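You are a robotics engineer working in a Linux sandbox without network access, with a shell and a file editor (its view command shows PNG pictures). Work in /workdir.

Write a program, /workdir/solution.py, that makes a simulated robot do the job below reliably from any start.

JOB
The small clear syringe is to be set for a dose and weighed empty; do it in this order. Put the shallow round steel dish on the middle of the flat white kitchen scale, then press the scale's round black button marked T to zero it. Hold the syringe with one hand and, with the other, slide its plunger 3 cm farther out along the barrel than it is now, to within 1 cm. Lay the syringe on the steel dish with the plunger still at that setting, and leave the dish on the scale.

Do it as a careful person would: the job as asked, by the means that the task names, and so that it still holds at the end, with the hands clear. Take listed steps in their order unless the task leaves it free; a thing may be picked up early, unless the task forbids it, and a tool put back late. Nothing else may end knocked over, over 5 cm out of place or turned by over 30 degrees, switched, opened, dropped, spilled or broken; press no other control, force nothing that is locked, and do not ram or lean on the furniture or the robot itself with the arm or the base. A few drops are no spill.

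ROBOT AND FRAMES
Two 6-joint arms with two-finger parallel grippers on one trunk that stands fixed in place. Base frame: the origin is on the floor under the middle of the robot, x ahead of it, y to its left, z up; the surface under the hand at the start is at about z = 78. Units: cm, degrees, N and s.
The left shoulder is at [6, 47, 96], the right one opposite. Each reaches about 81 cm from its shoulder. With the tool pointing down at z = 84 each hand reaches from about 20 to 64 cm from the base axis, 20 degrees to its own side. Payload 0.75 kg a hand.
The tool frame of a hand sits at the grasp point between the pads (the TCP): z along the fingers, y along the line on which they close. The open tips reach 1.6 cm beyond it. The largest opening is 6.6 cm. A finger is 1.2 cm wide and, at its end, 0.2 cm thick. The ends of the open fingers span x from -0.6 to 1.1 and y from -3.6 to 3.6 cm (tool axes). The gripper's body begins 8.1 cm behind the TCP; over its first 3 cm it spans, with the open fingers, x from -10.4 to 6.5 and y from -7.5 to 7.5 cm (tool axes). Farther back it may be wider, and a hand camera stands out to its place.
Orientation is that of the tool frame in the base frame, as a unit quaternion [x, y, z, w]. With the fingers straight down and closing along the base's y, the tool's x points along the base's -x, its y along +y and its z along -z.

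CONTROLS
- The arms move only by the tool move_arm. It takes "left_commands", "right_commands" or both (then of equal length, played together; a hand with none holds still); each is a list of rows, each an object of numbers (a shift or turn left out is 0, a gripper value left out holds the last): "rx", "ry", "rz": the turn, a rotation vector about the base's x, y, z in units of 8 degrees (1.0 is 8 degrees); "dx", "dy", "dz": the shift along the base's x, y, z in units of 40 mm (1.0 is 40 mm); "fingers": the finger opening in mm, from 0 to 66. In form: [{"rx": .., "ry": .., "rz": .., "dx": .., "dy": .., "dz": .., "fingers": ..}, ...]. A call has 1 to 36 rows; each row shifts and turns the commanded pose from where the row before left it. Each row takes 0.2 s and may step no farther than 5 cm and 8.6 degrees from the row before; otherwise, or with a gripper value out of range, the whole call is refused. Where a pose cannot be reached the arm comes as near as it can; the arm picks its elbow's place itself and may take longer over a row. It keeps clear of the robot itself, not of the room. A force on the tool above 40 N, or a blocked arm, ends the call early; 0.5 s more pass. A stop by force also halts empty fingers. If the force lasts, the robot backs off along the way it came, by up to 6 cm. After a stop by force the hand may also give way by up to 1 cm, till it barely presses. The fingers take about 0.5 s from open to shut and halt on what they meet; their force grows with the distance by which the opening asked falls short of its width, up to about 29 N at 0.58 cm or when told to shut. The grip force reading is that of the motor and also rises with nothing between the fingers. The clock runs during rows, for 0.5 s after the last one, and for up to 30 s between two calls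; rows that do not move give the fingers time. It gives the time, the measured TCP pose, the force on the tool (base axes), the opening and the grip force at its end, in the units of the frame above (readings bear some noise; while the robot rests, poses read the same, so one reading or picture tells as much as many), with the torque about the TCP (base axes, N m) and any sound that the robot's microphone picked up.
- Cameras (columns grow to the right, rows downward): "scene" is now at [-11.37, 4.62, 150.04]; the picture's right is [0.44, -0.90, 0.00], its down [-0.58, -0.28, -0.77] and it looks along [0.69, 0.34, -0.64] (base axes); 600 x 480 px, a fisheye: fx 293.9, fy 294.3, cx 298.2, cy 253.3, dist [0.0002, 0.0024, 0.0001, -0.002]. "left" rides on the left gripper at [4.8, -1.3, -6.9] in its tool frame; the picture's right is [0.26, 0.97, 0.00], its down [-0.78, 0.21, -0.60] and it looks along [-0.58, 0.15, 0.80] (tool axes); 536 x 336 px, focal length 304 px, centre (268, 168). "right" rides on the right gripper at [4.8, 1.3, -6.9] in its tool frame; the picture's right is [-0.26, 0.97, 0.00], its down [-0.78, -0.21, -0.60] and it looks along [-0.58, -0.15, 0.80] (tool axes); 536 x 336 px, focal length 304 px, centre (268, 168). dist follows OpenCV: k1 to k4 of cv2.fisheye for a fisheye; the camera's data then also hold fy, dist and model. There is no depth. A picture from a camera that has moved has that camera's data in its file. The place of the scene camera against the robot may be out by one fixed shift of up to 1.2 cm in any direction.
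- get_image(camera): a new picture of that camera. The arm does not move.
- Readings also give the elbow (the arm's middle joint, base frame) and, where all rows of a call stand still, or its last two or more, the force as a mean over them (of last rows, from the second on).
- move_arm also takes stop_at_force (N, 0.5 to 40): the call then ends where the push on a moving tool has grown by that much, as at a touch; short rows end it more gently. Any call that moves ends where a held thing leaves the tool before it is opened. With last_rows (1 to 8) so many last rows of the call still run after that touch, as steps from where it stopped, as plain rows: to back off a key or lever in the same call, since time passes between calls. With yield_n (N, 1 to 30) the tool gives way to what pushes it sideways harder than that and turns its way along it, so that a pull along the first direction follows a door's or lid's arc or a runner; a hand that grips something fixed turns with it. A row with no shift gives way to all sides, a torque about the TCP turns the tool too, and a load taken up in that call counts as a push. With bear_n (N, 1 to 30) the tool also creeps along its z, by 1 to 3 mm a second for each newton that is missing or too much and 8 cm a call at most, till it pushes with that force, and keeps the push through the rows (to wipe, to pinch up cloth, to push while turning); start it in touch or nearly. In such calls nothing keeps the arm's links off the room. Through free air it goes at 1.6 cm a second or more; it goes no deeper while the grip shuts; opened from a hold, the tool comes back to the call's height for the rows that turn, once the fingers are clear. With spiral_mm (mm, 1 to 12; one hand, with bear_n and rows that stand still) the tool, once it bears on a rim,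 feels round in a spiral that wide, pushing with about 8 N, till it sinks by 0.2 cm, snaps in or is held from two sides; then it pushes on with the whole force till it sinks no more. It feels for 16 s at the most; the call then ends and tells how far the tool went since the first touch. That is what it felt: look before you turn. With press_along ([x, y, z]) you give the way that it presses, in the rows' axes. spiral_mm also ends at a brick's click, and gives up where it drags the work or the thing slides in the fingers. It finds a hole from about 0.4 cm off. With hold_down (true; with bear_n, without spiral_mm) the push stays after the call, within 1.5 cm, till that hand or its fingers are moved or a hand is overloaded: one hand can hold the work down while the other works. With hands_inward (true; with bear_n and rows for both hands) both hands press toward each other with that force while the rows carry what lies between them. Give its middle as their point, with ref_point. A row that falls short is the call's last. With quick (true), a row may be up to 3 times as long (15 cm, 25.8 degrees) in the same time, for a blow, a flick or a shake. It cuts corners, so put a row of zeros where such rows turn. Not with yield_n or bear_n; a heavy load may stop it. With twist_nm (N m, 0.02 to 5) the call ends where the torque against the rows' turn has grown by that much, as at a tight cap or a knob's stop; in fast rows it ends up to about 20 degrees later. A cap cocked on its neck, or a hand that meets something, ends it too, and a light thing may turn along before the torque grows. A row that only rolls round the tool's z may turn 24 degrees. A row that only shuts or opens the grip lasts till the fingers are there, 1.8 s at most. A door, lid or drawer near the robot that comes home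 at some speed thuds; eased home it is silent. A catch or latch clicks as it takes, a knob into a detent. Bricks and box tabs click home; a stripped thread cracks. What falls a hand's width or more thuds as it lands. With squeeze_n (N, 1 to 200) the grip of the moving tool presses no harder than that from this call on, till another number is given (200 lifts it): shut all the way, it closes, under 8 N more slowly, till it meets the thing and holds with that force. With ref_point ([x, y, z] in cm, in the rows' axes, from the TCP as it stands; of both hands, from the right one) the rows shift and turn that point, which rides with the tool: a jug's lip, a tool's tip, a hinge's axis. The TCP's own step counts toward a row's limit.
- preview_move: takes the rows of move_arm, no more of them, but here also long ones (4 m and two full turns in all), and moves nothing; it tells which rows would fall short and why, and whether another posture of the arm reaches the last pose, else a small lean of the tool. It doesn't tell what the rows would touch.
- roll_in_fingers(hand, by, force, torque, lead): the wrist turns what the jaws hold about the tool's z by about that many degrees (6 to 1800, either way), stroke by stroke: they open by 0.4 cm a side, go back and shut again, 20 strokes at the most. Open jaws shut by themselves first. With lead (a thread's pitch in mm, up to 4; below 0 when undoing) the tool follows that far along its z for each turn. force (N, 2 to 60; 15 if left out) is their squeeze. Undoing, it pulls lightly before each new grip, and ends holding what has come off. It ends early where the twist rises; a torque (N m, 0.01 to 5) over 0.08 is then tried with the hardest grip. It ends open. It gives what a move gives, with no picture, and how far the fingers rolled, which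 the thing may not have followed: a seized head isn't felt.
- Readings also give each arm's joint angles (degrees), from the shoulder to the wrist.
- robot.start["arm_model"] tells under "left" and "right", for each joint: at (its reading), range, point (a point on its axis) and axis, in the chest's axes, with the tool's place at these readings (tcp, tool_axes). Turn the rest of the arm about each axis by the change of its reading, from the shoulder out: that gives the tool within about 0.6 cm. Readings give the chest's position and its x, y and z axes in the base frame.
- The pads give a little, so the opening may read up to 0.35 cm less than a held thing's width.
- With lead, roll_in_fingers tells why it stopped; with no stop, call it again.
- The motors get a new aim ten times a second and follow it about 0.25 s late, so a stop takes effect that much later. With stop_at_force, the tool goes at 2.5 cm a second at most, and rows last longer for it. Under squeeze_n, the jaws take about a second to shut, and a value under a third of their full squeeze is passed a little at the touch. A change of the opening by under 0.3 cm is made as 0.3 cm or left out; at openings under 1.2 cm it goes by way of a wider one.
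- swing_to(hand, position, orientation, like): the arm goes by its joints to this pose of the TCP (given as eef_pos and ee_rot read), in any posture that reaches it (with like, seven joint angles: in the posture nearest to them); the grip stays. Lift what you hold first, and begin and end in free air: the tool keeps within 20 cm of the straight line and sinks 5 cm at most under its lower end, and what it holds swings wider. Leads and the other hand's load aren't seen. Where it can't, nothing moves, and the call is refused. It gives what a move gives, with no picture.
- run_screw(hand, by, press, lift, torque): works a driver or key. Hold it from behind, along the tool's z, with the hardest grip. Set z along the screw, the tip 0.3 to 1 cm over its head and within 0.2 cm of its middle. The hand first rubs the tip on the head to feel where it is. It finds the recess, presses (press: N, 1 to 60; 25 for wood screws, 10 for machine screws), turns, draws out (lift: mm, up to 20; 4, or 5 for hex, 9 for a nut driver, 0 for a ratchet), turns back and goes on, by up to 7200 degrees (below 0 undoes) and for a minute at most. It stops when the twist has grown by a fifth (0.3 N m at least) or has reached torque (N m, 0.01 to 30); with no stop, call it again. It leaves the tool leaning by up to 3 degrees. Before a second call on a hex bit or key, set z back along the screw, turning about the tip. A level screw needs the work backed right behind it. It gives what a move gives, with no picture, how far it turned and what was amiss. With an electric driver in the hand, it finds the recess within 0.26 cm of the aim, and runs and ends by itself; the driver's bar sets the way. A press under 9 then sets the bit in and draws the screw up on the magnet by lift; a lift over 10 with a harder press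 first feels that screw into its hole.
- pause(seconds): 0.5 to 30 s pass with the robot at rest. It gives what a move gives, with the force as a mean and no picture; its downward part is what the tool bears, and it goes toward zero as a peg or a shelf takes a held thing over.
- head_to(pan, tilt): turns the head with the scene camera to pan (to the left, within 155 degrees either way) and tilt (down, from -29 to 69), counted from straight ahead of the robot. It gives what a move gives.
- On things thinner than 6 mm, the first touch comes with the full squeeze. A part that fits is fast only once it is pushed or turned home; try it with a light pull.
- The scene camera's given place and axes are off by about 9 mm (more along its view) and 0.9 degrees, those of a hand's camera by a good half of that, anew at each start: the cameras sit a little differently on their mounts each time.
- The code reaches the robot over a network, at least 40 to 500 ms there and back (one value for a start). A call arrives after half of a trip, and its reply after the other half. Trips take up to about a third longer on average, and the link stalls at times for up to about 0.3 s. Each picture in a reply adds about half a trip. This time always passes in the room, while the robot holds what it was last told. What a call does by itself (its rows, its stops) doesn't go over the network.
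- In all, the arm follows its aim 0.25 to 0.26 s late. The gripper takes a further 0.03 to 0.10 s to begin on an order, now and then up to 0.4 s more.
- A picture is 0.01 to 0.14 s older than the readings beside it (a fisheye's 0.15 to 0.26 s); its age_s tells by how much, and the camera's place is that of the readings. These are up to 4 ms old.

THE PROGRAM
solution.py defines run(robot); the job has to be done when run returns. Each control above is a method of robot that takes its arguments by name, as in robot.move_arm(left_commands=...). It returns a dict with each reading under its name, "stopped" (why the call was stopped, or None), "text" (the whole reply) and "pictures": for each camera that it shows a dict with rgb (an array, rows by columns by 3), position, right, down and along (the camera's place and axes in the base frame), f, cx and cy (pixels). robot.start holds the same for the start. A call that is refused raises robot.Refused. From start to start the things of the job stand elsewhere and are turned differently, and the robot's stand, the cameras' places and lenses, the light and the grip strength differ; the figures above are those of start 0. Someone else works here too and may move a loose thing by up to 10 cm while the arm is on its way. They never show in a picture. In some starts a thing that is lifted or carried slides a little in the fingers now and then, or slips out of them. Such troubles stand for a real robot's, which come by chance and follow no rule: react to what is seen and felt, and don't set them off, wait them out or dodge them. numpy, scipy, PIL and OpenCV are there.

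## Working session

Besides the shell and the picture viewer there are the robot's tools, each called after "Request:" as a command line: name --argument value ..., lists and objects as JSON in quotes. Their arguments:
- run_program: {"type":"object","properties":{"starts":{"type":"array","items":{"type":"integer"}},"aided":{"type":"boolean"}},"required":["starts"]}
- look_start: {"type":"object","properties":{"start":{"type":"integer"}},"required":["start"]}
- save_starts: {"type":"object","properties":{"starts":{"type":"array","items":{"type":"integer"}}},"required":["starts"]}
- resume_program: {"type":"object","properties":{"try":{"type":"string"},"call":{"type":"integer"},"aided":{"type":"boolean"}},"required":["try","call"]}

Start 0 reads:
time_s: 0.0
left_eef_pos: [32.77, 13.46, 103.44]
left_ee_rot: [0.001, 1.0, 0.005, -0.004]
left_contact_force: [0.2, -0.1, -0.7]
left_ft_torque: [-0.02, -0.04, 0.02]
left_grip_width: 6.59
left_grasp_force: 0.0
left_joint angles: [51.4, 14.2, 0.0, 76.2, 0.0, 90.4, 51.3]
left_elbow: [14.2, 36.7, 123.6]
right_eef_pos: [37.71, -18.09, 101.18]
right_ee_rot: [-0.001, 1.0, -0.004, -0.004]
right_contact_force: [-0.2, -0.1, 0.2]
right_ft_torque: [-0.02, 0.0, -0.01]
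right_grip_width: 6.59
right_grasp_force: 0.0
right_joint angles: [42.4, 14.5, 0.0, 80.1, 0.0, 86.1, 42.2]
right_elbow: [15.79, -38.1, 123.62]
chest position: [-0.0, -0.02, 96.01]
chest axes: [[1.0, -0.0004, 0.0], [0.0004, 1.0, 0.0], [0.0, 0.0, 1.0]]
head pan, tilt: [26.4, 39.9]
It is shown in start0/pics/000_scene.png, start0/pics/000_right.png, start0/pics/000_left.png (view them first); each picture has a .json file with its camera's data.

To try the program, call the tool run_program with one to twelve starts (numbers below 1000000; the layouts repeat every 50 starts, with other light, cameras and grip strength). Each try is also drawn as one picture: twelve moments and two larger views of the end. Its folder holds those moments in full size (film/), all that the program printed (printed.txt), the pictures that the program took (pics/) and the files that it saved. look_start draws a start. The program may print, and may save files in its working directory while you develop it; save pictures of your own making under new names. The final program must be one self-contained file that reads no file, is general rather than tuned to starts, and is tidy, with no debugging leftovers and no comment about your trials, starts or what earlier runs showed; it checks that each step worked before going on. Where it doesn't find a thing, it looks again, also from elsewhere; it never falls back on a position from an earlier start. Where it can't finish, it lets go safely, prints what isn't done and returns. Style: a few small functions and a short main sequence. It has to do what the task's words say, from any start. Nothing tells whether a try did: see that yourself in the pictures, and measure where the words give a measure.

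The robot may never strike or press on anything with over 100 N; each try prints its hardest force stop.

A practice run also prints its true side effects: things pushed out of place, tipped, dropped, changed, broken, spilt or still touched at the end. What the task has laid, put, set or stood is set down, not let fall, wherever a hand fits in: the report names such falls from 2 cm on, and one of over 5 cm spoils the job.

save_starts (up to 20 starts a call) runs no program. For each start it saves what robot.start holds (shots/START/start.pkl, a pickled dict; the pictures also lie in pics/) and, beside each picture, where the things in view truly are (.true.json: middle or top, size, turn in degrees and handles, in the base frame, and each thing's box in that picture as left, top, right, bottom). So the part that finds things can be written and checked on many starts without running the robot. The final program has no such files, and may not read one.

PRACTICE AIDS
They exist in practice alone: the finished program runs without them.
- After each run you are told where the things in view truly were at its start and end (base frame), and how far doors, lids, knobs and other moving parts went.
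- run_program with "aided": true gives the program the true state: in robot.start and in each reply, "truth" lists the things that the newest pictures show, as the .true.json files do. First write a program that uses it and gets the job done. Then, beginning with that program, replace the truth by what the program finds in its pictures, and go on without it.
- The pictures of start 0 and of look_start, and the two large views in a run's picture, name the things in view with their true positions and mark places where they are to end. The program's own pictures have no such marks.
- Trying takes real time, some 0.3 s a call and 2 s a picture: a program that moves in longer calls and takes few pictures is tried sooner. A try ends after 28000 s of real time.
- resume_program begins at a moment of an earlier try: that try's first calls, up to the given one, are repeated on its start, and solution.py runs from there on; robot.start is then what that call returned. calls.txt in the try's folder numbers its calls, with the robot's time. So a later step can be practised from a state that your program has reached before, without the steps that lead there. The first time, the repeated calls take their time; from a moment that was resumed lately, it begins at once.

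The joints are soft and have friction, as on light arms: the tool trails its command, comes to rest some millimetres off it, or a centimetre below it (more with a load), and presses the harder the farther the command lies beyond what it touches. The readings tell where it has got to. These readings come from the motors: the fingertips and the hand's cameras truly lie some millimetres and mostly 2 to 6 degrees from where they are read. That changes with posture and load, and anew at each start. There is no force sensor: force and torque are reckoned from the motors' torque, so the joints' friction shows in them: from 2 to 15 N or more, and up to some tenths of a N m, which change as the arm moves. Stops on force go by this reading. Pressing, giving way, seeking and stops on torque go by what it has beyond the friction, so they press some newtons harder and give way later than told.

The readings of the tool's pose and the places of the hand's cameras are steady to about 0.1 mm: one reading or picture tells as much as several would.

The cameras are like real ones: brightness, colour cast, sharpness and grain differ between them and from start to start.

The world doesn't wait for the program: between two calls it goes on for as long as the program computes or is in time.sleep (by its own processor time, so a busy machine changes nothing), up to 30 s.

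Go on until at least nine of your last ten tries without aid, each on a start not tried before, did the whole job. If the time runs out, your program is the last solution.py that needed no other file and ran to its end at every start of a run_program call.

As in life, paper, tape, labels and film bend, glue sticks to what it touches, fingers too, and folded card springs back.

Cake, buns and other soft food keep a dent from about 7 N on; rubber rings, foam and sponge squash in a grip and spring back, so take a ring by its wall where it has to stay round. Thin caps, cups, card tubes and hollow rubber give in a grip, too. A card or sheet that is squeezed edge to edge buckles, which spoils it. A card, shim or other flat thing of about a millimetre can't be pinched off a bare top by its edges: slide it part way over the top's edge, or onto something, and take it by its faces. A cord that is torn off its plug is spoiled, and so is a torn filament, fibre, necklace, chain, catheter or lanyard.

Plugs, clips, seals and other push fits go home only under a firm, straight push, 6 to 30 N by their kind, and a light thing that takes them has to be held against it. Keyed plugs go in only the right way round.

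```bash
cd /workdir; ls -laR . | head -50; cat start0/pics/*.json; nproc; python3 -c "import cv2, scipy, numpy; print(cv2.__version__, scipy.__version__, numpy.__version__)"
```

```text
.:
total 16
drwxr-xr-x  4 agent agent 4096 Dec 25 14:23 .
drwxr-xr-x 22 root  root  4096 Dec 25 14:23 ..
drwxr-xr-x  2 agent agent 4096 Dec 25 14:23 pics
drwxr-xr-x  3 agent agent 4096 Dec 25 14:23 start0

./pics:
total 8
drwxr-xr-x 2 agent agent 4096 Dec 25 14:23 .
drwxr-xr-x 4 agent agent 4096 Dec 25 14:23 ..

./start0:
total 12
drwxr-xr-x 3 agent agent 4096 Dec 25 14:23 .
drwxr-xr-x 4 agent agent 4096 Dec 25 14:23 ..
drwxr-xr-x 2 agent agent 4096 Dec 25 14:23 pics

./start0/pics:
total 1052
drwxr-xr-x 2 agent agent   4096 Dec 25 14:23 .
drwxr-xr-x 3 agent agent   4096 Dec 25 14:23 ..
-rw-r--r-- 1 agent agent    191 Jan  1  1970 000_left.json
-rw-r--r-- 1 agent agent 259584 Jan  1  1970 000_left.png
-rw-r--r-- 1 agent agent    196 Jan  1  1970 000_right.json
-rw-r--r-- 1 agent agent 328470 Jan  1  1970 000_right.png
-rw-r--r-- 1 agent agent    271 Jan  1  1970 000_scene.json
-rw-r--r-- 1 agent agent 461762 Jan  1  1970 000_scene.png
{"position": [28.0, 12.13, 110.45], "right": [-0.2543, 0.9671, 0.0116], "down": [0.78, 0.1979, 0.5936], "along": [0.5718, 0.16, -0.8047], "f": 304.0, "cx": 268.0, "cy": 168.0, "age_s": 0.036}{"position": [32.95, -16.74, 108.1], "right": [0.2546, 0.967, -0.011], "down": [0.7803, -0.1988, 0.5929], "along": [0.5712, -0.1596, -0.8052], "f": 304.0, "cx": 268.0, "cy": 168.0, "age_s": 0.024}{"position": [-11.37, 4.62, 150.04], "right": [0.4436, -0.8962, 0.0], "down": [-0.5753, -0.2847, -0.7668], "along": [0.6872, 0.3402, -0.6419], "f": 293.9, "cx": 298.2, "cy": 253.3, "fy": 294.3, "dist": [0.0002, 0.0024, 0.0001, -0.002], "model": "fisheye", "age_s": 0.203}2
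4.12.0 1.16.1 2.3.5
```

View /workdir/start0/pics/000_scene.png

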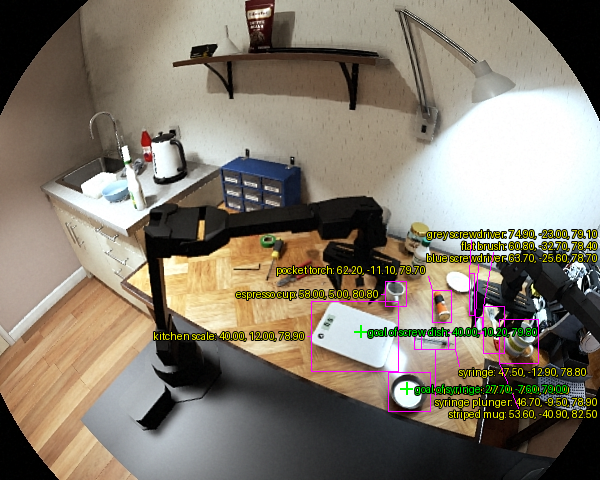

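View /workdir/start0/pics/000_right.png

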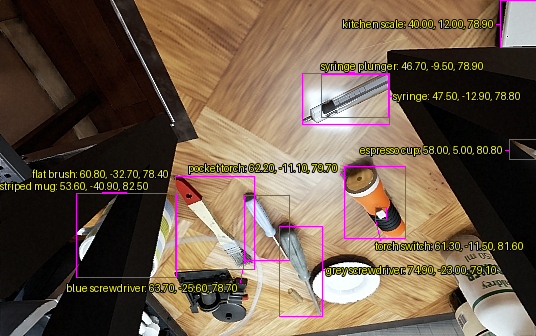

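View /workdir/start0/pics/000_left.png

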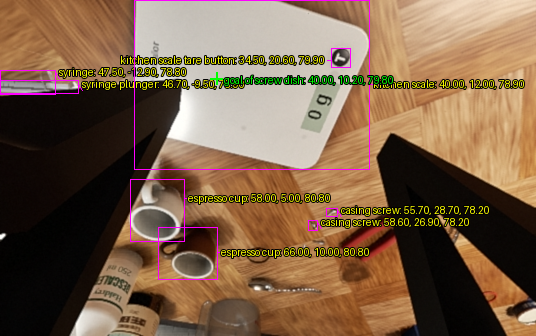

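Request:
save_starts --starts '[0,1,2,3,4,5,6,7,8,9,10,11,12,13,14,15,16,17,18,19]'

```text
shots/0: start.pkl, pics/000_scene.true.json, pics/000_right.true.json, pics/000_left.true.json
shots/1: start.pkl, pics/000_scene.true.json, pics/000_right.true.json, pics/000_left.true.json
shots/2: start.pkl, pics/000_scene.true.json, pics/000_right.true.json, pics/000_left.true.json
shots/3: start.pkl, pics/000_scene.true.json, pics/000_right.true.json, pics/000_left.true.json
shots/4: start.pkl, pics/000_scene.true.json, pics/000_right.true.json, pics/000_left.true.json
shots/5: start.pkl, pics/000_scene.true.json, pics/000_right.true.json, pics/000_left.true.json
shots/6: start.pkl, pics/000_scene.true.json, pics/000_right.true.json, pics/000_left.true.json
shots/7: start.pkl, pics/000_scene.true.json, pics/000_right.true.json, pics/000_left.true.json
shots/8: start.pkl, pics/000_scene.true.json, pics/000_right.true.json, pics/000_left.true.json
shots/9: start.pkl, pics/000_scene.true.json, pics/000_right.true.json, pics/000_left.true.json
shots/10: start.pkl, pics/000_scene.true.json, pics/000_right.true.json, pics/000_left.true.json
shots/11: start.pkl, pics/000_scene.true.json, pics/000_right.true.json, pics/000_left.true.json
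shots/12: start.pkl, pics/000_scene.true.json, pics/000_right.true.json, pics/000_left.true.json
shots/13: start.pkl, pics/000_scene.true.json, pics/000_right.true.json, pics/000_left.true.json
shots/14: start.pkl, pics/000_scene.true.json, pics/000_right.true.json, pics/000_left.true.json
shots/15: start.pkl, pics/000_scene.true.json, pics/000_right.true.json, pics/000_left.true.json
shots/16: start.pkl, pics/000_scene.true.json, pics/000_right.true.json, pics/000_left.true.json
shots/17: start.pkl, pics/000_scene.true.json, pics/000_right.true.json, pics/000_left.true.json
shots/18: start.pkl, pics/000_scene.true.json, pics/000_right.true.json, pics/000_left.true.json
shots/19: start.pkl, pics/000_scene.true.json, pics/000_right.true.json, pics/000_left.true.json
```

```bash
cd /workdir; ls -R shots | head -30; ls pics | head; cat shots/0/*.true.json shots/0/pics/*scene*.true.json 2>/dev/null | head -100
```

```text
shots:
0
1
10
11
12
13
14
15
16
17
18
19
2
3
4
5
6
7
8
9

shots/0:
pics
start.pkl

shots/0/pics:
000_left.json
000_left.png
000_left.true.json
{"time_s": 0.0, "things": [{"name": "screw dish", "centre": [27.7, -7.6, 79.2], "size": [10.0, 9.8, 2.4], "yaw": 39.0, "tilt": 0, "foot_top_z": [78.0, 80.3], "box": [388, 372, 430, 411]}, {"name": "kitchen scale pan", "top": [40.0, 10.2, 79.8], "size": [14.6, 14.0], "yaw": 180.0}, {"name": "kitchen scale tare button", "centre": [34.5, 20.6, 79.9], "handles": [[34.5, 20.6, 80.1]], "moves": "slides", "axis": [0.0, 0.0, -1.0], "now": -0.0, "shut_open": [0.0, 0.2]}, {"name": "syringe", "centre": [47.5, -12.9, 78.8], "size": [10.4, 3.8, 1.7], "yaw": 103.0, "tilt": 0, "foot_top_z": [78.0, 79.7], "box": [421, 332, 455, 349]}, {"name": "syringe plunger", "centre": [46.7, -9.5, 78.9], "handles": [[45.8, -5.7, 78.9]], "moves":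 "slides", "axis": [-0.22, 0.97, 0.0], "now": 1.0, "shut_open": [0.0, 5.4], "box": [414, 334, 448, 349]}, {"name": "kitchen scale", "centre": [40.0, 12.0, 78.9], "size": [17.0, 22.0, 1.8], "yaw": 180.0, "tilt": 0, "foot_top_z": [78.0, 79.8], "box": [311, 301, 398, 371]}, {"name": "torch switch", "centre": [61.3, -11.5, 81.6], "moves": "slides", "axis": [-0.94, -0.34, 0.04], "now": -0.0, "shut_open": [0.0, 0.6]}, {"name": "pocket torch", "centre": [62.2, -11.1, 79.7], "size": [11.0, 4.0, 4.0], "yaw": 20.0, "tilt": 3, "foot_top_z": [77.5, 82.0], "box": [432, 290, 451, 322]}, {"name": "blue screwdriver", "centre": [63.7, -25.6, 78.7], "size": [13.0, 1.6, 1.4], "yaw": -172.0, "tilt": 0, "foot_top_z": [78.0, 79.4], "box": [475, 317, 482, 333]}, {"name": "striped mug", "centre": [53.6, -40.9, 82.5], "size": [11.3, 8.0, 9.1], "yaw": -149.0, "tilt": 0, "foot_top_z": [78.0, 87.1], "box": [499, 319, 538, 363]}, {"name": "espresso cup", "centre": [58.0, 5.0, 80.8], "size": [8.4, 6.0, 5.6], "yaw": -160.0, "tilt": 0, "foot_top_z": [78.0, 83.6], "handles": [[54.4, 3.7, 81.7]], "box": [385, 281, 406, 306]}, {"name": "flat brush", "centre": [60.8, -32.7, 78.4], "size": [17.8, 2.5, 0.8], "yaw": -170.0, "tilt": 0, "foot_top_z": [78.0, 78.8], "box": [483, 306, 504, 353]}, {"name": "casing screw", "centre": [55.7, 28.7, 78.2], "size": [1.9, 0.8, 0.7], "yaw": -20.0, "tilt": 9, "foot_top_z": [77.7, 78.7]}, {"name": "casing screw", "centre": [58.6, 26.9, 78.2], "size": [1.9, 0.8, 0.7], "yaw": -125.0, "tilt": 9, "foot_top_z": [77.7, 78.7]}, {"name": "grey screwdriver", "centre": [74.9, -23.0, 79.1], "size": [21.9, 2.4, 2.1], "yaw": -178.0, "tilt": 0, "foot_top_z": [78.0, 80.1], "box": [469, 273, 474, 315]}, {"name": "espresso cup", "centre": [66.0, 10.0, 80.8], "size": [8.4, 6.0, 5.6], "yaw": -90.0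, "tilt": 0, "foot_top_z": [78.0, 83.6], "handles": [[66.0, 6.1, 81.7]]}]}
```

Request:
save_starts --starts '[20,21,22,23,24,25,26,27,28,29,30,31,32,33,34,35,36,37,38,39]'

```text
shots/20: start.pkl, pics/000_scene.true.json, pics/000_right.true.json, pics/000_left.true.json
shots/21: start.pkl, pics/000_scene.true.json, pics/000_right.true.json, pics/000_left.true.json
shots/22: start.pkl, pics/000_scene.true.json, pics/000_right.true.json, pics/000_left.true.json
shots/23: start.pkl, pics/000_scene.true.json, pics/000_right.true.json, pics/000_left.true.json
shots/24: start.pkl, pics/000_scene.true.json, pics/000_right.true.json, pics/000_left.true.json
shots/25: start.pkl, pics/000_scene.true.json, pics/000_right.true.json, pics/000_left.true.json
shots/26: start.pkl, pics/000_scene.true.json, pics/000_right.true.json, pics/000_left.true.json
shots/27: start.pkl, pics/000_scene.true.json, pics/000_right.true.json, pics/000_left.true.json
shots/28: start.pkl, pics/000_scene.true.json, pics/000_right.true.json, pics/000_left.true.json
shots/29: start.pkl, pics/000_scene.true.json, pics/000_right.true.json, pics/000_left.true.json
shots/30: start.pkl, pics/000_scene.true.json, pics/000_right.true.json, pics/000_left.true.json
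shots/31: start.pkl, pics/000_scene.true.json, pics/000_right.true.json, pics/000_left.true.json
shots/32: start.pkl, pics/000_scene.true.json, pics/000_right.true.json, pics/000_left.true.json
shots/33: start.pkl, pics/000_scene.true.json, pics/000_right.true.json, pics/000_left.true.json
shots/34: start.pkl, pics/000_scene.true.json, pics/000_right.true.json, pics/000_left.true.json
shots/35: start.pkl, pics/000_scene.true.json, pics/000_right.true.json, pics/000_left.true.json
shots/36: start.pkl, pics/000_scene.true.json, pics/000_right.true.json, pics/000_left.true.json
shots/37: start.pkl, pics/000_scene.true.json, pics/000_right.true.json, pics/000_left.true.json
shots/38: start.pkl, pics/000_scene.true.json, pics/000_right.true.json, pics/000_left.true.json
shots/39: start.pkl, pics/000_scene.true.json, pics/000_right.true.json, pics/000_left.true.json
```

```bash
cd /workdir; cat > show.py <<'E'
import json,pickle,glob,sys
import numpy as np
for s in range(50):
    try: d=pickle.load(open(f'shots/{s}/start.pkl','rb'))
    except: continue
    T={}
    for c in ('scene','left','right'):
        for t in json.load(open(f'shots/{s}/pics/000_{c}.true.json'))['things']:
            T[t['name']]=t
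    def g(n,*k):
        return [T[n].get(x) for x in k] if n in T else None
    print(s,'dish',g('screw dish','centre','size'),'scale',g('kitchen scale','centre','yaw','size'),'btn',g('kitchen scale tare button','centre'),'\n    syr',g('syringe','centre','yaw','size'),g('syringe plunger','handles','now','shut_open'),d['head pan, tilt'] if 'head pan, tilt' in d else '')
d=pickle.load(open(f'shots/0/start.pkl','rb'))
for k,v in d.items():
    if k!='pictures': print(k,v)
    else:
        for c,p in v.items(): print(c,{a:(b if a!='rgb' else b.shape) for a,b in p.items()})
E
python3 show.py
```

```text
0 dish [[27.7, -7.6, 79.2], [10.0, 9.8, 2.4]] scale [[40.0, 12.0, 78.9], 180.0, [17.0, 22.0, 1.8]] btn [[34.5, 20.6, 79.9]] 
    syr [[47.5, -12.9, 78.8], 103.0, [10.4, 3.8, 1.7]] [[[45.8, -5.7, 78.9]], 1.0, [0.0, 5.4]] [26.4, 39.9]
1 dish [[34.6, 1.8, 79.2], [10.0, 9.8, 2.4]] scale [[50.0, 12.0, 78.9], 180.0, [17.0, 22.0, 1.8]] btn [[44.5, 20.6, 79.9]] 
    syr [[48.1, -8.7, 78.8], -76.0, [10.4, 3.8, 1.7]] [[[49.8, -15.8, 78.9]], 1.0, [0.0, 5.4]] [11.9, 68.7]
2 dish [[31.3, -4.0, 79.2], [10.0, 9.8, 2.4]] scale [[45.0, 17.0, 78.9], 180.0, [17.0, 22.0, 1.8]] btn [[39.5, 25.6, 79.9]] 
    syr [[41.2, -15.5, 78.8], 110.0, [10.4, 3.8, 1.7]] [[[38.7, -8.6, 78.9]], 1.0, [0.0, 5.4]] [-12.1, 68.8]
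3 dish [[30.4, -11.8, 79.2], [10.0, 9.8, 2.4]] scale [[40.0, 12.0, 78.9], 180.0, [17.0, 22.0, 1.8]] btn [[34.5, 20.6, 79.9]] 
    syr [[43.7, -15.1, 78.8], 6.0, [10.4, 3.8, 1.7]] [[[51.1, -14.4, 78.9]], 1.0, [0.0, 5.4]] [-24.1, 53.4]
4 dish [[37.4, -11.1, 79.2], [10.0, 9.8, 2.4]] scale [[45.0, 12.0, 78.9], 180.0, [17.0, 22.0, 1.8]] btn [[39.5, 20.6, 79.9]] 
    syr [[51.8, -13.3, 78.8], -6.0, [10.4, 3.8, 1.7]] [[[59.2, -14.1, 78.9]], 1.0, [0.0, 5.4]] [4.1, 29.4]
5 dish [[39.6, -5.4, 79.2], [10.0, 9.8, 2.4]] scale [[45.0, 12.0, 78.9], 180.0, [17.0, 22.0, 1.8]] btn [[39.5, 20.6, 79.9]] 
    syr [[51.8, -17.8, 78.8], -139.0, [10.4, 3.8, 1.7]] [[[46.3, -22.7, 78.9]], 1.0, [0.0, 5.4]] [-18.5, 54.4]
6 dish [[27.5, -7.4, 79.2], [10.0, 9.8, 2.4]] scale [[40.0, 17.0, 78.9], 180.0, [17.0, 22.0, 1.8]] btn [[34.5, 25.6, 79.9]] 
    syr [[39.9, -14.7, 78.8], 68.0, [10.4, 3.8, 1.7]] [[[42.6, -7.8, 78.9]], 1.0, [0.0, 5.4]] [-1.1, 65.3]
7 dish [[25.5, -11.3, 79.2], [10.0, 9.8, 2.4]] scale [[40.0, 12.0, 78.9], 180.0, [17.0, 22.0, 1.8]] btn [[34.5, 20.6, 79.9]] 
    syr [[38.9, -12.6, 78.8], -115.0, [10.4, 3.8, 1.7]] [[[35.7, -19.3, 78.9]], 1.0, [0.0, 5.4]] [18.3, 39.4]
8 dish [[39.8, -6.1, 79.2], [10.0, 9.8, 2.4]] scale [[45.0, 12.0, 78.9], 180.0, [17.0, 22.0, 1.8]] btn [[39.5, 20.6, 79.9]] 
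    syr [[43.0, -18.6, 78.8], 136.0, [10.4, 3.8, 1.7]] [[[37.7, -13.4, 78.9]], 1.0, [0.0, 5.4]] [-23.6, 41.9]
9 dish [[28.8, -0.1, 79.2], [10.0, 9.8, 2.4]] scale [[45.0, 12.0, 78.9], 180.0, [17.0, 22.0, 1.8]] btn [[39.5, 20.6, 79.9]] 
    syr [[44.6, -13.8, 78.8], 131.0, [10.4, 3.8, 1.7]] [[[39.8, -8.2, 78.9]], 1.0, [0.0, 5.4]] [24.9, 50.0]
10 dish [[30.4, -15.0, 79.2], [10.0, 9.8, 2.4]] scale [[45.0, 7.0, 78.9], 180.0, [17.0, 22.0, 1.8]] btn [[39.5, 15.6, 79.9]] 
    syr [[51.6, -20.6, 78.8], 109.0, [10.4, 3.8, 1.7]] [[[49.2, -13.6, 78.9]], 1.0, [0.0, 5.4]] [-27.5, 68.8]
11 dish [[27.4, -6.5, 79.2], [10.0, 9.8, 2.4]] scale [[40.0, 12.0, 78.9], 180.0, [17.0, 22.0, 1.8]] btn [[34.5, 20.6, 79.9]] 
    syr [[48.5, -11.8, 78.8], 145.0, [10.4, 3.8, 1.7]] [[[42.4, -7.6, 78.9]], 1.0, [0.0, 5.4]] [-23.7, 62.4]
12 dish [[34.8, -15.7, 79.2], [10.0, 9.8, 2.4]] scale [[50.0, 7.0, 78.9], 180.0, [17.0, 22.0, 1.8]] btn [[44.5, 15.6, 79.9]] 
    syr [[49.4, -20.3, 78.8], 38.0, [10.4, 3.8, 1.7]] [[[55.2, -15.8, 78.9]], 1.0, [0.0, 5.4]] [13.0, 63.6]
13 dish [[39.6, -10.9, 79.2], [10.0, 9.8, 2.4]] scale [[50.0, 12.0, 78.9], 180.0, [17.0, 22.0, 1.8]] btn [[44.5, 20.6, 79.9]] 
    syr [[52.9, -16.6, 78.8], 128.0, [10.4, 3.8, 1.7]] [[[48.4, -10.7, 78.9]], 1.0, [0.0, 5.4]] [26.4, 61.1]
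14 dish [[34.7, -13.0, 79.2], [10.0, 9.8, 2.4]] scale [[45.0, 7.0, 78.9], 180.0, [17.0, 22.0, 1.8]] btn [[39.5, 15.6, 79.9]] 
    syr [[49.8, -15.2, 78.8], -63.0, [10.4, 3.8, 1.7]] [[[53.1, -21.8, 78.9]], 1.0, [0.0, 5.4]] [17.2, 40.7]
15 dish [[24.2, -18.3, 79.2], [10.0, 9.8, 2.4]] scale [[40.0, 7.0, 78.9], 180.0, [17.0, 22.0, 1.8]] btn [[34.5, 15.6, 79.9]] 
    syr [[38.2, -25.3, 78.8], 99.0, [10.4, 3.8, 1.7]] [[[37.1, -18.0, 78.9]], 1.0, [0.0, 5.4]] [-35.6, 37.3]
16 dish [[30.1, -1.2, 79.2], [10.0, 9.8, 2.4]] scale [[40.0, 17.0, 78.9], 180.0, [17.0, 22.0, 1.8]] btn [[34.5, 25.6, 79.9]] 
    syr [[45.2, -11.6, 78.8], -95.0, [10.4, 3.8, 1.7]] [[[44.5, -18.9, 78.9]], 1.0, [0.0, 5.4]] [19.7, 54.0]
17 dish [[38.5, -5.8, 79.2], [10.0, 9.8, 2.4]] scale [[45.0, 12.0, 78.9], 180.0, [17.0, 22.0, 1.8]] btn [[39.5, 20.6, 79.9]] 
    syr [[50.6, -19.7, 78.8], -107.0, [10.4, 3.8, 1.7]] [[[48.4, -26.8, 78.9]], 1.0, [0.0, 5.4]] [-17.5, 65.5]
18 dish [[33.8, -5.3, 79.2], [10.0, 9.8, 2.4]] scale [[50.0, 12.0, 78.9], 180.0, [17.0, 22.0, 1.8]] btn None 
    syr [[50.1, -15.9, 78.8], -105.0, [10.4, 3.8, 1.7]] [[[48.1, -23.0, 78.9]], 1.0, [0.0, 5.4]] [-27.3, 68.0]
19 dish [[28.7, -3.8, 79.2], [10.0, 9.8, 2.4]] scale [[45.0, 17.0, 78.9], 180.0, [17.0, 22.0, 1.8]] btn [[39.5, 25.6, 79.9]] 
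    syr [[48.4, -8.4, 78.8], 177.0, [10.4, 3.8, 1.7]] [[[41.0, -8.0, 78.9]], 1.0, [0.0, 5.4]] [-17.7, 68.7]
20 dish [[30.1, -15.5, 79.2], [10.0, 9.8, 2.4]] scale [[45.0, 7.0, 78.9], 180.0, [17.0, 22.0, 1.8]] btn [[39.5, 15.6, 79.9]] 
    syr None [[[46.9, -28.0, 78.9]], 1.0, [0.0, 5.4]] [-19.6, 47.1]
21 dish [[34.1, -6.4, 79.2], [10.0, 9.8, 2.4]] scale [[45.0, 12.0, 78.9], 180.0, [17.0, 22.0, 1.8]] btn [[39.5, 20.6, 79.9]] 
    syr [[49.5, -14.8, 78.8], 56.0, [10.4, 3.8, 1.7]] [[[53.7, -8.7, 78.9]], 1.0, [0.0, 5.4]] [30.5, 49.5]
22 dish [[36.0, -7.0, 79.2], [10.0, 9.8, 2.4]] scale [[45.0, 12.0, 78.9], 180.0, [17.0, 22.0, 1.8]] btn [[39.5, 20.6, 79.9]] 
    syr [[48.1, -22.2, 78.8], 123.0, [10.4, 3.8, 1.7]] [[[44.1, -16.0, 78.9]], 1.0, [0.0, 5.4]] [-17.8, 68.8]
23 dish [[24.4, -13.5, 79.2], [10.0, 9.8, 2.4]] scale [[40.0, 12.0, 78.9], 180.0, [17.0, 22.0, 1.8]] btn [[34.5, 20.6, 79.9]] 
    syr [[41.6, -22.0, 78.8], 163.0, [10.4, 3.8, 1.7]] [[[34.6, -19.8, 78.9]], 1.0, [0.0, 5.4]] [22.7, 68.8]
24 dish [[25.7, -2.6, 79.2], [10.0, 9.8, 2.4]] scale [[40.0, 17.0, 78.9], 180.0, [17.0, 22.0, 1.8]] btn [[34.5, 25.6, 79.9]] 
    syr [[44.6, -15.2, 78.8], 164.0, [10.4, 3.8, 1.7]] [[[37.5, -13.1, 78.9]], 1.0, [0.0, 5.4]] [-9.0, 43.7]
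25 dish [[29.8, -12.3, 79.2], [10.0, 9.8, 2.4]] scale [[45.0, 7.0, 78.9], 180.0, [17.0, 22.0, 1.8]] btn [[39.5, 15.6, 79.9]] 
    syr [[39.4, -23.5, 78.8], -161.0, [10.4, 3.8, 1.7]] [[[32.4, -25.8, 78.9]], 1.0, [0.0, 5.4]] [19.1, 54.0]
26 dish [[24.4, -7.5, 79.2], [10.0, 9.8, 2.4]] scale [[40.0, 12.0, 78.9], 180.0, [17.0, 22.0, 1.8]] btn [[34.5, 20.6, 79.9]] 
    syr [[37.9, -12.7, 78.8], 62.0, [10.4, 3.8, 1.7]] [[[41.3, -6.2, 78.9]], 1.0, [0.0, 5.4]] [-4.3, 36.0]
27 dish [[33.2, -3.4, 79.2], [10.0, 9.8, 2.4]] scale [[45.0, 17.0, 78.9], 180.0, [17.0, 22.0, 1.8]] btn [[39.5, 25.6, 79.9]] 
    syr [[39.7, -16.1, 78.8], 9.0, [10.4, 3.8, 1.7]] [[[47.0, -14.9, 78.9]], 1.0, [0.0, 5.4]] [-7.8, 31.7]
28 dish [[40.8, -7.6, 79.2], [10.0, 9.8, 2.4]] scale [[45.0, 12.0, 78.9], 180.0, [17.0, 22.0, 1.8]] btn [[39.5, 20.6, 79.9]] 
    syr [[50.7, -8.7, 78.8], -83.0, [10.4, 3.8, 1.7]] [[[51.6, -16.0, 78.9]], 1.0, [0.0, 5.4]] [-15.6, 37.6]
29 dish [[32.5, -10.9, 79.2], [10.0, 9.8, 2.4]] scale [[45.0, 12.0, 78.9], 180.0, [17.0, 22.0, 1.8]] btn [[39.5, 20.6, 79.9]] 
    syr [[48.4, -11.7, 78.8], -98.0, [10.4, 3.8, 1.7]] [[[47.3, -19.1, 78.9]], 1.0, [0.0, 5.4]] [-17.1, 32.1]
30 dish [[24.0, -10.4, 79.2], [10.0, 9.8, 2.4]] scale [[40.0, 12.0, 78.9], 180.0, [17.0, 22.0, 1.8]] btn [[34.5, 20.6, 79.9]] 
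    syr [[38.4, -18.3, 78.8], -159.0, [10.4, 3.8, 1.7]] [[[31.5, -21.0, 78.9]], 1.0, [0.0, 5.4]] [-25.4, 57.3]
31 dish [[29.3, -13.0, 79.2], [10.0, 9.8, 2.4]] scale [[45.0, 12.0, 78.9], 180.0, [17.0, 22.0, 1.8]] btn [[39.5, 20.6, 79.9]] 
    syr [[43.0, -16.4, 78.8], -66.0, [10.4, 3.8, 1.7]] [[[46.0, -23.2, 78.9]], 1.0, [0.0, 5.4]] [-17.9, 59.6]
32 dish [[40.5, -1.1, 79.2], [10.0, 9.8, 2.4]] scale [[50.0, 17.0, 78.9], 180.0, [17.0, 22.0, 1.8]] btn [[44.5, 25.6, 79.9]] 
    syr [[55.1, -4.4, 78.8], -125.0, [10.4, 3.8, 1.7]] [[[50.9, -10.5, 78.9]], 1.0, [0.0, 5.4]] [-16.4, 31.5]
33 dish [[30.6, -7.9, 79.2], [10.0, 9.8, 2.4]] scale [[45.0, 17.0, 78.9], 180.0, [17.0, 22.0, 1.8]] btn [[39.5, 25.6, 79.9]] 
    syr [[51.5, -14.9, 78.8], 175.0, [10.4, 3.8, 1.7]] [[[44.2, -14.3, 78.9]], 1.0, [0.0, 5.4]] [-16.3, 37.1]
34 dish [[29.8, -11.9, 79.2], [10.0, 9.8, 2.4]] scale [[45.0, 12.0, 78.9], 180.0, [17.0, 22.0, 1.8]] btn [[39.5, 20.6, 79.9]] 
    syr [[43.0, -18.0, 78.8], -108.0, [10.4, 3.8, 1.7]] [[[40.7, -25.1, 78.9]], 1.0, [0.0, 5.4]] [-21.8, 36.0]
35 dish [[29.4, -6.4, 79.2], [10.0, 9.8, 2.4]] scale [[45.0, 12.0, 78.9], 180.0, [17.0, 22.0, 1.8]] btn [[39.5, 20.6, 79.9]] 
    syr [[39.0, -20.3, 78.8], 96.0, [10.4, 3.8, 1.7]] [[[38.2, -12.9, 78.9]], 1.0, [0.0, 5.4]] [6.7, 38.7]
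36 dish [[32.1, -6.4, 79.2], [10.0, 9.8, 2.4]] scale [[45.0, 12.0, 78.9], 180.0, [17.0, 22.0, 1.8]] btn [[39.5, 20.6, 79.9]] 
    syr [[43.1, -20.7, 78.8], -179.0, [10.4, 3.8, 1.7]] [[[35.7, -20.9, 78.9]], 1.0, [0.0, 5.4]] [3.4, 61.7]
37 dish [[29.1, -2.6, 79.2], [10.0, 9.8, 2.4]] scale [[45.0, 12.0, 78.9], 180.0, [17.0, 22.0, 1.8]] btn [[39.5, 20.6, 79.9]] 
    syr [[42.4, -14.5, 78.8], 120.0, [10.4, 3.8, 1.7]] [[[38.7, -8.1, 78.9]], 1.0, [0.0, 5.4]] [25.9, 55.2]
38 dish [[28.9, -5.5, 79.2], [10.0, 9.8, 2.4]] scale [[45.0, 17.0, 78.9], 180.0, [17.0, 22.0, 1.8]] btn [[39.5, 25.6, 79.9]] 
    syr [[43.7, -19.0, 78.8], 147.0, [10.4, 3.8, 1.7]] [[[37.5, -15.1, 78.9]], 1.0, [0.0, 5.4]] [18.6, 44.7]
39 dish [[34.0, -10.1, 79.2], [10.0, 9.8, 2.4]] scale [[50.0, 12.0, 78.9], 180.0, [17.0, 22.0, 1.8]] btn None 
    syr [[48.7, -16.7, 78.8], -101.0, [10.4, 3.8, 1.7]] [[[47.3, -24.0, 78.9]], 1.0, [0.0, 5.4]] [-14.4, 30.5]
stopped None
text time_s: 0.0
left_eef_pos: [32.77, 13.46, 103.44]
left_ee_rot: [0.001, 1.0, 0.005, -0.004]
left_contact_force: [0.2, -0.1, -0.7]
left_ft_torque: [-0.02, -0.04, 0.02]
left_grip_width: 6.59
left_grasp_force: 0.0
left_joint angles: [51.4, 14.2, 0.0, 76.2, 0.0, 90.4, 51.3]
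left_elbow: [14.2, 36.7, 123.6]
right_eef_pos: [37.71, -18.09, 101.18]
right_ee_rot: [-0.001, 1.0, -0.004, -0.004]
right_contact_force: [-0.2, -0.1, 0.2]
right_ft_torque: [-0.02, 0.0, -0.01]
right_grip_width: 6.59
right_grasp_force: 0.0
right_joint angles: [42.4, 14.5, 0.0, 80.1, 0.0, 86.1, 42.2]
right_elbow: [15.79, -38.1, 123.62]
chest position: [-0.0, -0.02, 96.01]
chest axes: [[1.0, -0.0004, 0.0], [0.0004, 1.0, 0.0], [0.0, 0.0, 1.0]]
head pan, tilt: [26.4, 39.9]
time_s 0.0
left_eef_pos [32.77, 13.46, 103.44]
left_ee_rot [0.001, 1.0, 0.005, -0.004]
left_contact_force [0.2, -0.1, -0.7]
left_ft_torque [-0.02, -0.04, 0.02]
left_grip_width 6.59
left_grasp_force 0.0
left_joint angles [51.4, 14.2, 0.0, 76.2, 0.0, 90.4, 51.3]
left_elbow [14.2, 36.7, 123.6]
right_eef_pos [37.71, -18.09, 101.18]
right_ee_rot [-0.001, 1.0, -0.004, -0.004]
right_contact_force [-0.2, -0.1, 0.2]
right_ft_torque [-0.02, 0.0, -0.01]
right_grip_width 6.59
right_grasp_force 0.0
right_joint angles [42.4, 14.5, 0.0, 80.1, 0.0, 86.1, 42.2]
right_elbow [15.79, -38.1, 123.62]
chest position [-0.0, -0.02, 96.01]
chest axes [[1.0, -0.0004, 0.0], [0.0004, 1.0, 0.0], [0.0, 0.0, 1.0]]
head pan, tilt [26.4, 39.9]
scene {'position': array([-11.37,   4.62, 150.04]), 'right': array([ 0.4436, -0.8962,  0.    ]), 'down': array([-0.5753, -0.2847, -0.7668]), 'along': array([ 0.6872,  0.3402, -0.6419]), 'f': 293.9, 'cx': 298.2, 'cy': 253.3, 'fy': 294.3, 'dist': array([ 0.0002,  0.0024,  0.0001, -0.002 ]), 'model': 'fisheye', 'age_s': 0.203, 'rgb': (480, 600, 3)}
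right {'position': array([ 32.95, -16.74, 108.1 ]), 'right': array([ 0.2546,  0.967 , -0.011 ]), 'down': array([ 0.7803, -0.1988,  0.5929]), 'along': array([ 0.5712, -0.1596, -0.8052]), 'f': 304.0, 'cx': 268.0, 'cy': 168.0, 'age_s': 0.024, 'rgb': (336, 536, 3)}
left {'position': array([ 28.  ,  12.13, 110.45]), 'right': array([-0.2543,  0.9671,  0.0116]), 'down': array([0.78  , 0.1979, 0.5936]), 'along': array([ 0.5718,  0.16  , -0.8047]), 'f': 304.0, 'cx': 268.0, 'cy': 168.0, 'age_s': 0.036, 'rgb': (336, 536, 3)}
arm_model {'left': {'at': [51.41, 14.24, 0.0, 76.16, 0.02, 90.37, 51.26], 'range': [[-175.0, 175.0], [-104.0, 70.0], [0.0, 0.0], [2.0, 178.0], [-175.0, 175.0], [-105.0, 126.0], [-175.0, 175.0]], 'point': [[6.0, 47.0, -4.8], [6.0, 47.0, 0.0], [6.0, 47.0, 0.0], [14.2, 36.72, 27.61], [26.68, 21.09, 27.47], [32.91, 13.27, 27.4], [32.82, 13.38, 16.93]], 'axis': [[0.0, 0.0, -1.0], [0.7816, 0.6237, 0.0], [0.0, 0.0, 0.0], [0.7816, 0.6237, 0.0], [-0.6237, 0.7816, 0.007], [0.7816, 0.6237, -0.0003], [0.0086, -0.0103, 0.9999]], 'slides': [False, False, False, False, False, False, False], 'tcp': [32.75, 13.48, 7.43], 'tool_axes': [[-1.0, 0.0018, 0.0079], [0.0019, 0.9999, 0.0103], [-0.0078, 0.0103, -0.9999]]}, 'right': {'at': [42.37, 14.5, 0.0, 80.11, -0.02, 86.15, 42.25], 'range': [[-175.0, 175.0], [-104.0, 70.0], [0.0, 0.0], [2.0, 178.0], [-175.0, 175.0], [-105.0, 126.0], [-175.0, 175.0]], 'point': [[6.0, -47.0, -4.81], [6.0, -47.0, 0.0], [6.0, -47.0, 0.0], [15.81, -38.05, 27.55], [30.54, -24.62, 25.95], [37.9, -17.9, 25.14], [37.8, -17.99, 14.67]], 'axis': [[0.0, 0.0, 1.0], [-0.6739, 0.7388, 0.0], [0.0, 0.0, 0.0], [-0.6739, 0.7388, 0.0], [0.7364, 0.6718, -0.0803], [-0.674, 0.7388, -0.0003], [-0.0095, -0.009, -0.9999]], 'slides': [False, False, False, False, False, False,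 False], 'tcp': [37.72, -18.08, 5.17], 'tool_axes': [[-1.0, -0.0013, 0.0087], [-0.0014, 1.0, -0.009], [-0.0087, -0.009, -0.9999]]}}
```

```bash
cd /workdir; cat > mont.py <<'E'
import sys,cv2,numpy as np
out=sys.argv[1]; cols=int(sys.argv[2]); sc=float(sys.argv[3]); fs=sys.argv[4:]
ims=[]
for f in fs:
    im=cv2.imread(f); im=cv2.resize(im,None,fx=sc,fy=sc,interpolation=cv2.INTER_AREA if sc<1 else cv2.INTER_CUBIC)
    cv2.putText(im,'/'.join(f.split('/')[-3:]).replace('pics/','')[-32:],(3,14),0,0.45,(0,255,255),1); ims.append(im)
H=max(i.shape[0] for i in ims);W=max(i.shape[1] for i in ims)
rows=(len(ims)+cols-1)//cols
M=np.zeros((rows*H,cols*W,3),np.uint8)
for k,i in enumerate(ims): M[k//cols*H:k//cols*H+i.shape[0],k%cols*W:k%cols*W+i.shape[1]]=i
cv2.imwrite(out,M)
E
mkdir -p v; python3 mont.py v/a.png 3 1 shots/{1,2,3,4,5,6}/pics/000_scene.png;python3 mont.py v/b.png 3 1 shots/{1,2,3,4,5,6,7,8,9}/pics/000_right.png; python3 mont.py v/c.png 3 1 shots/{1,2,3,4,5,6,7,8,9}/pics/000_left.png
```

```text
(no output)
```

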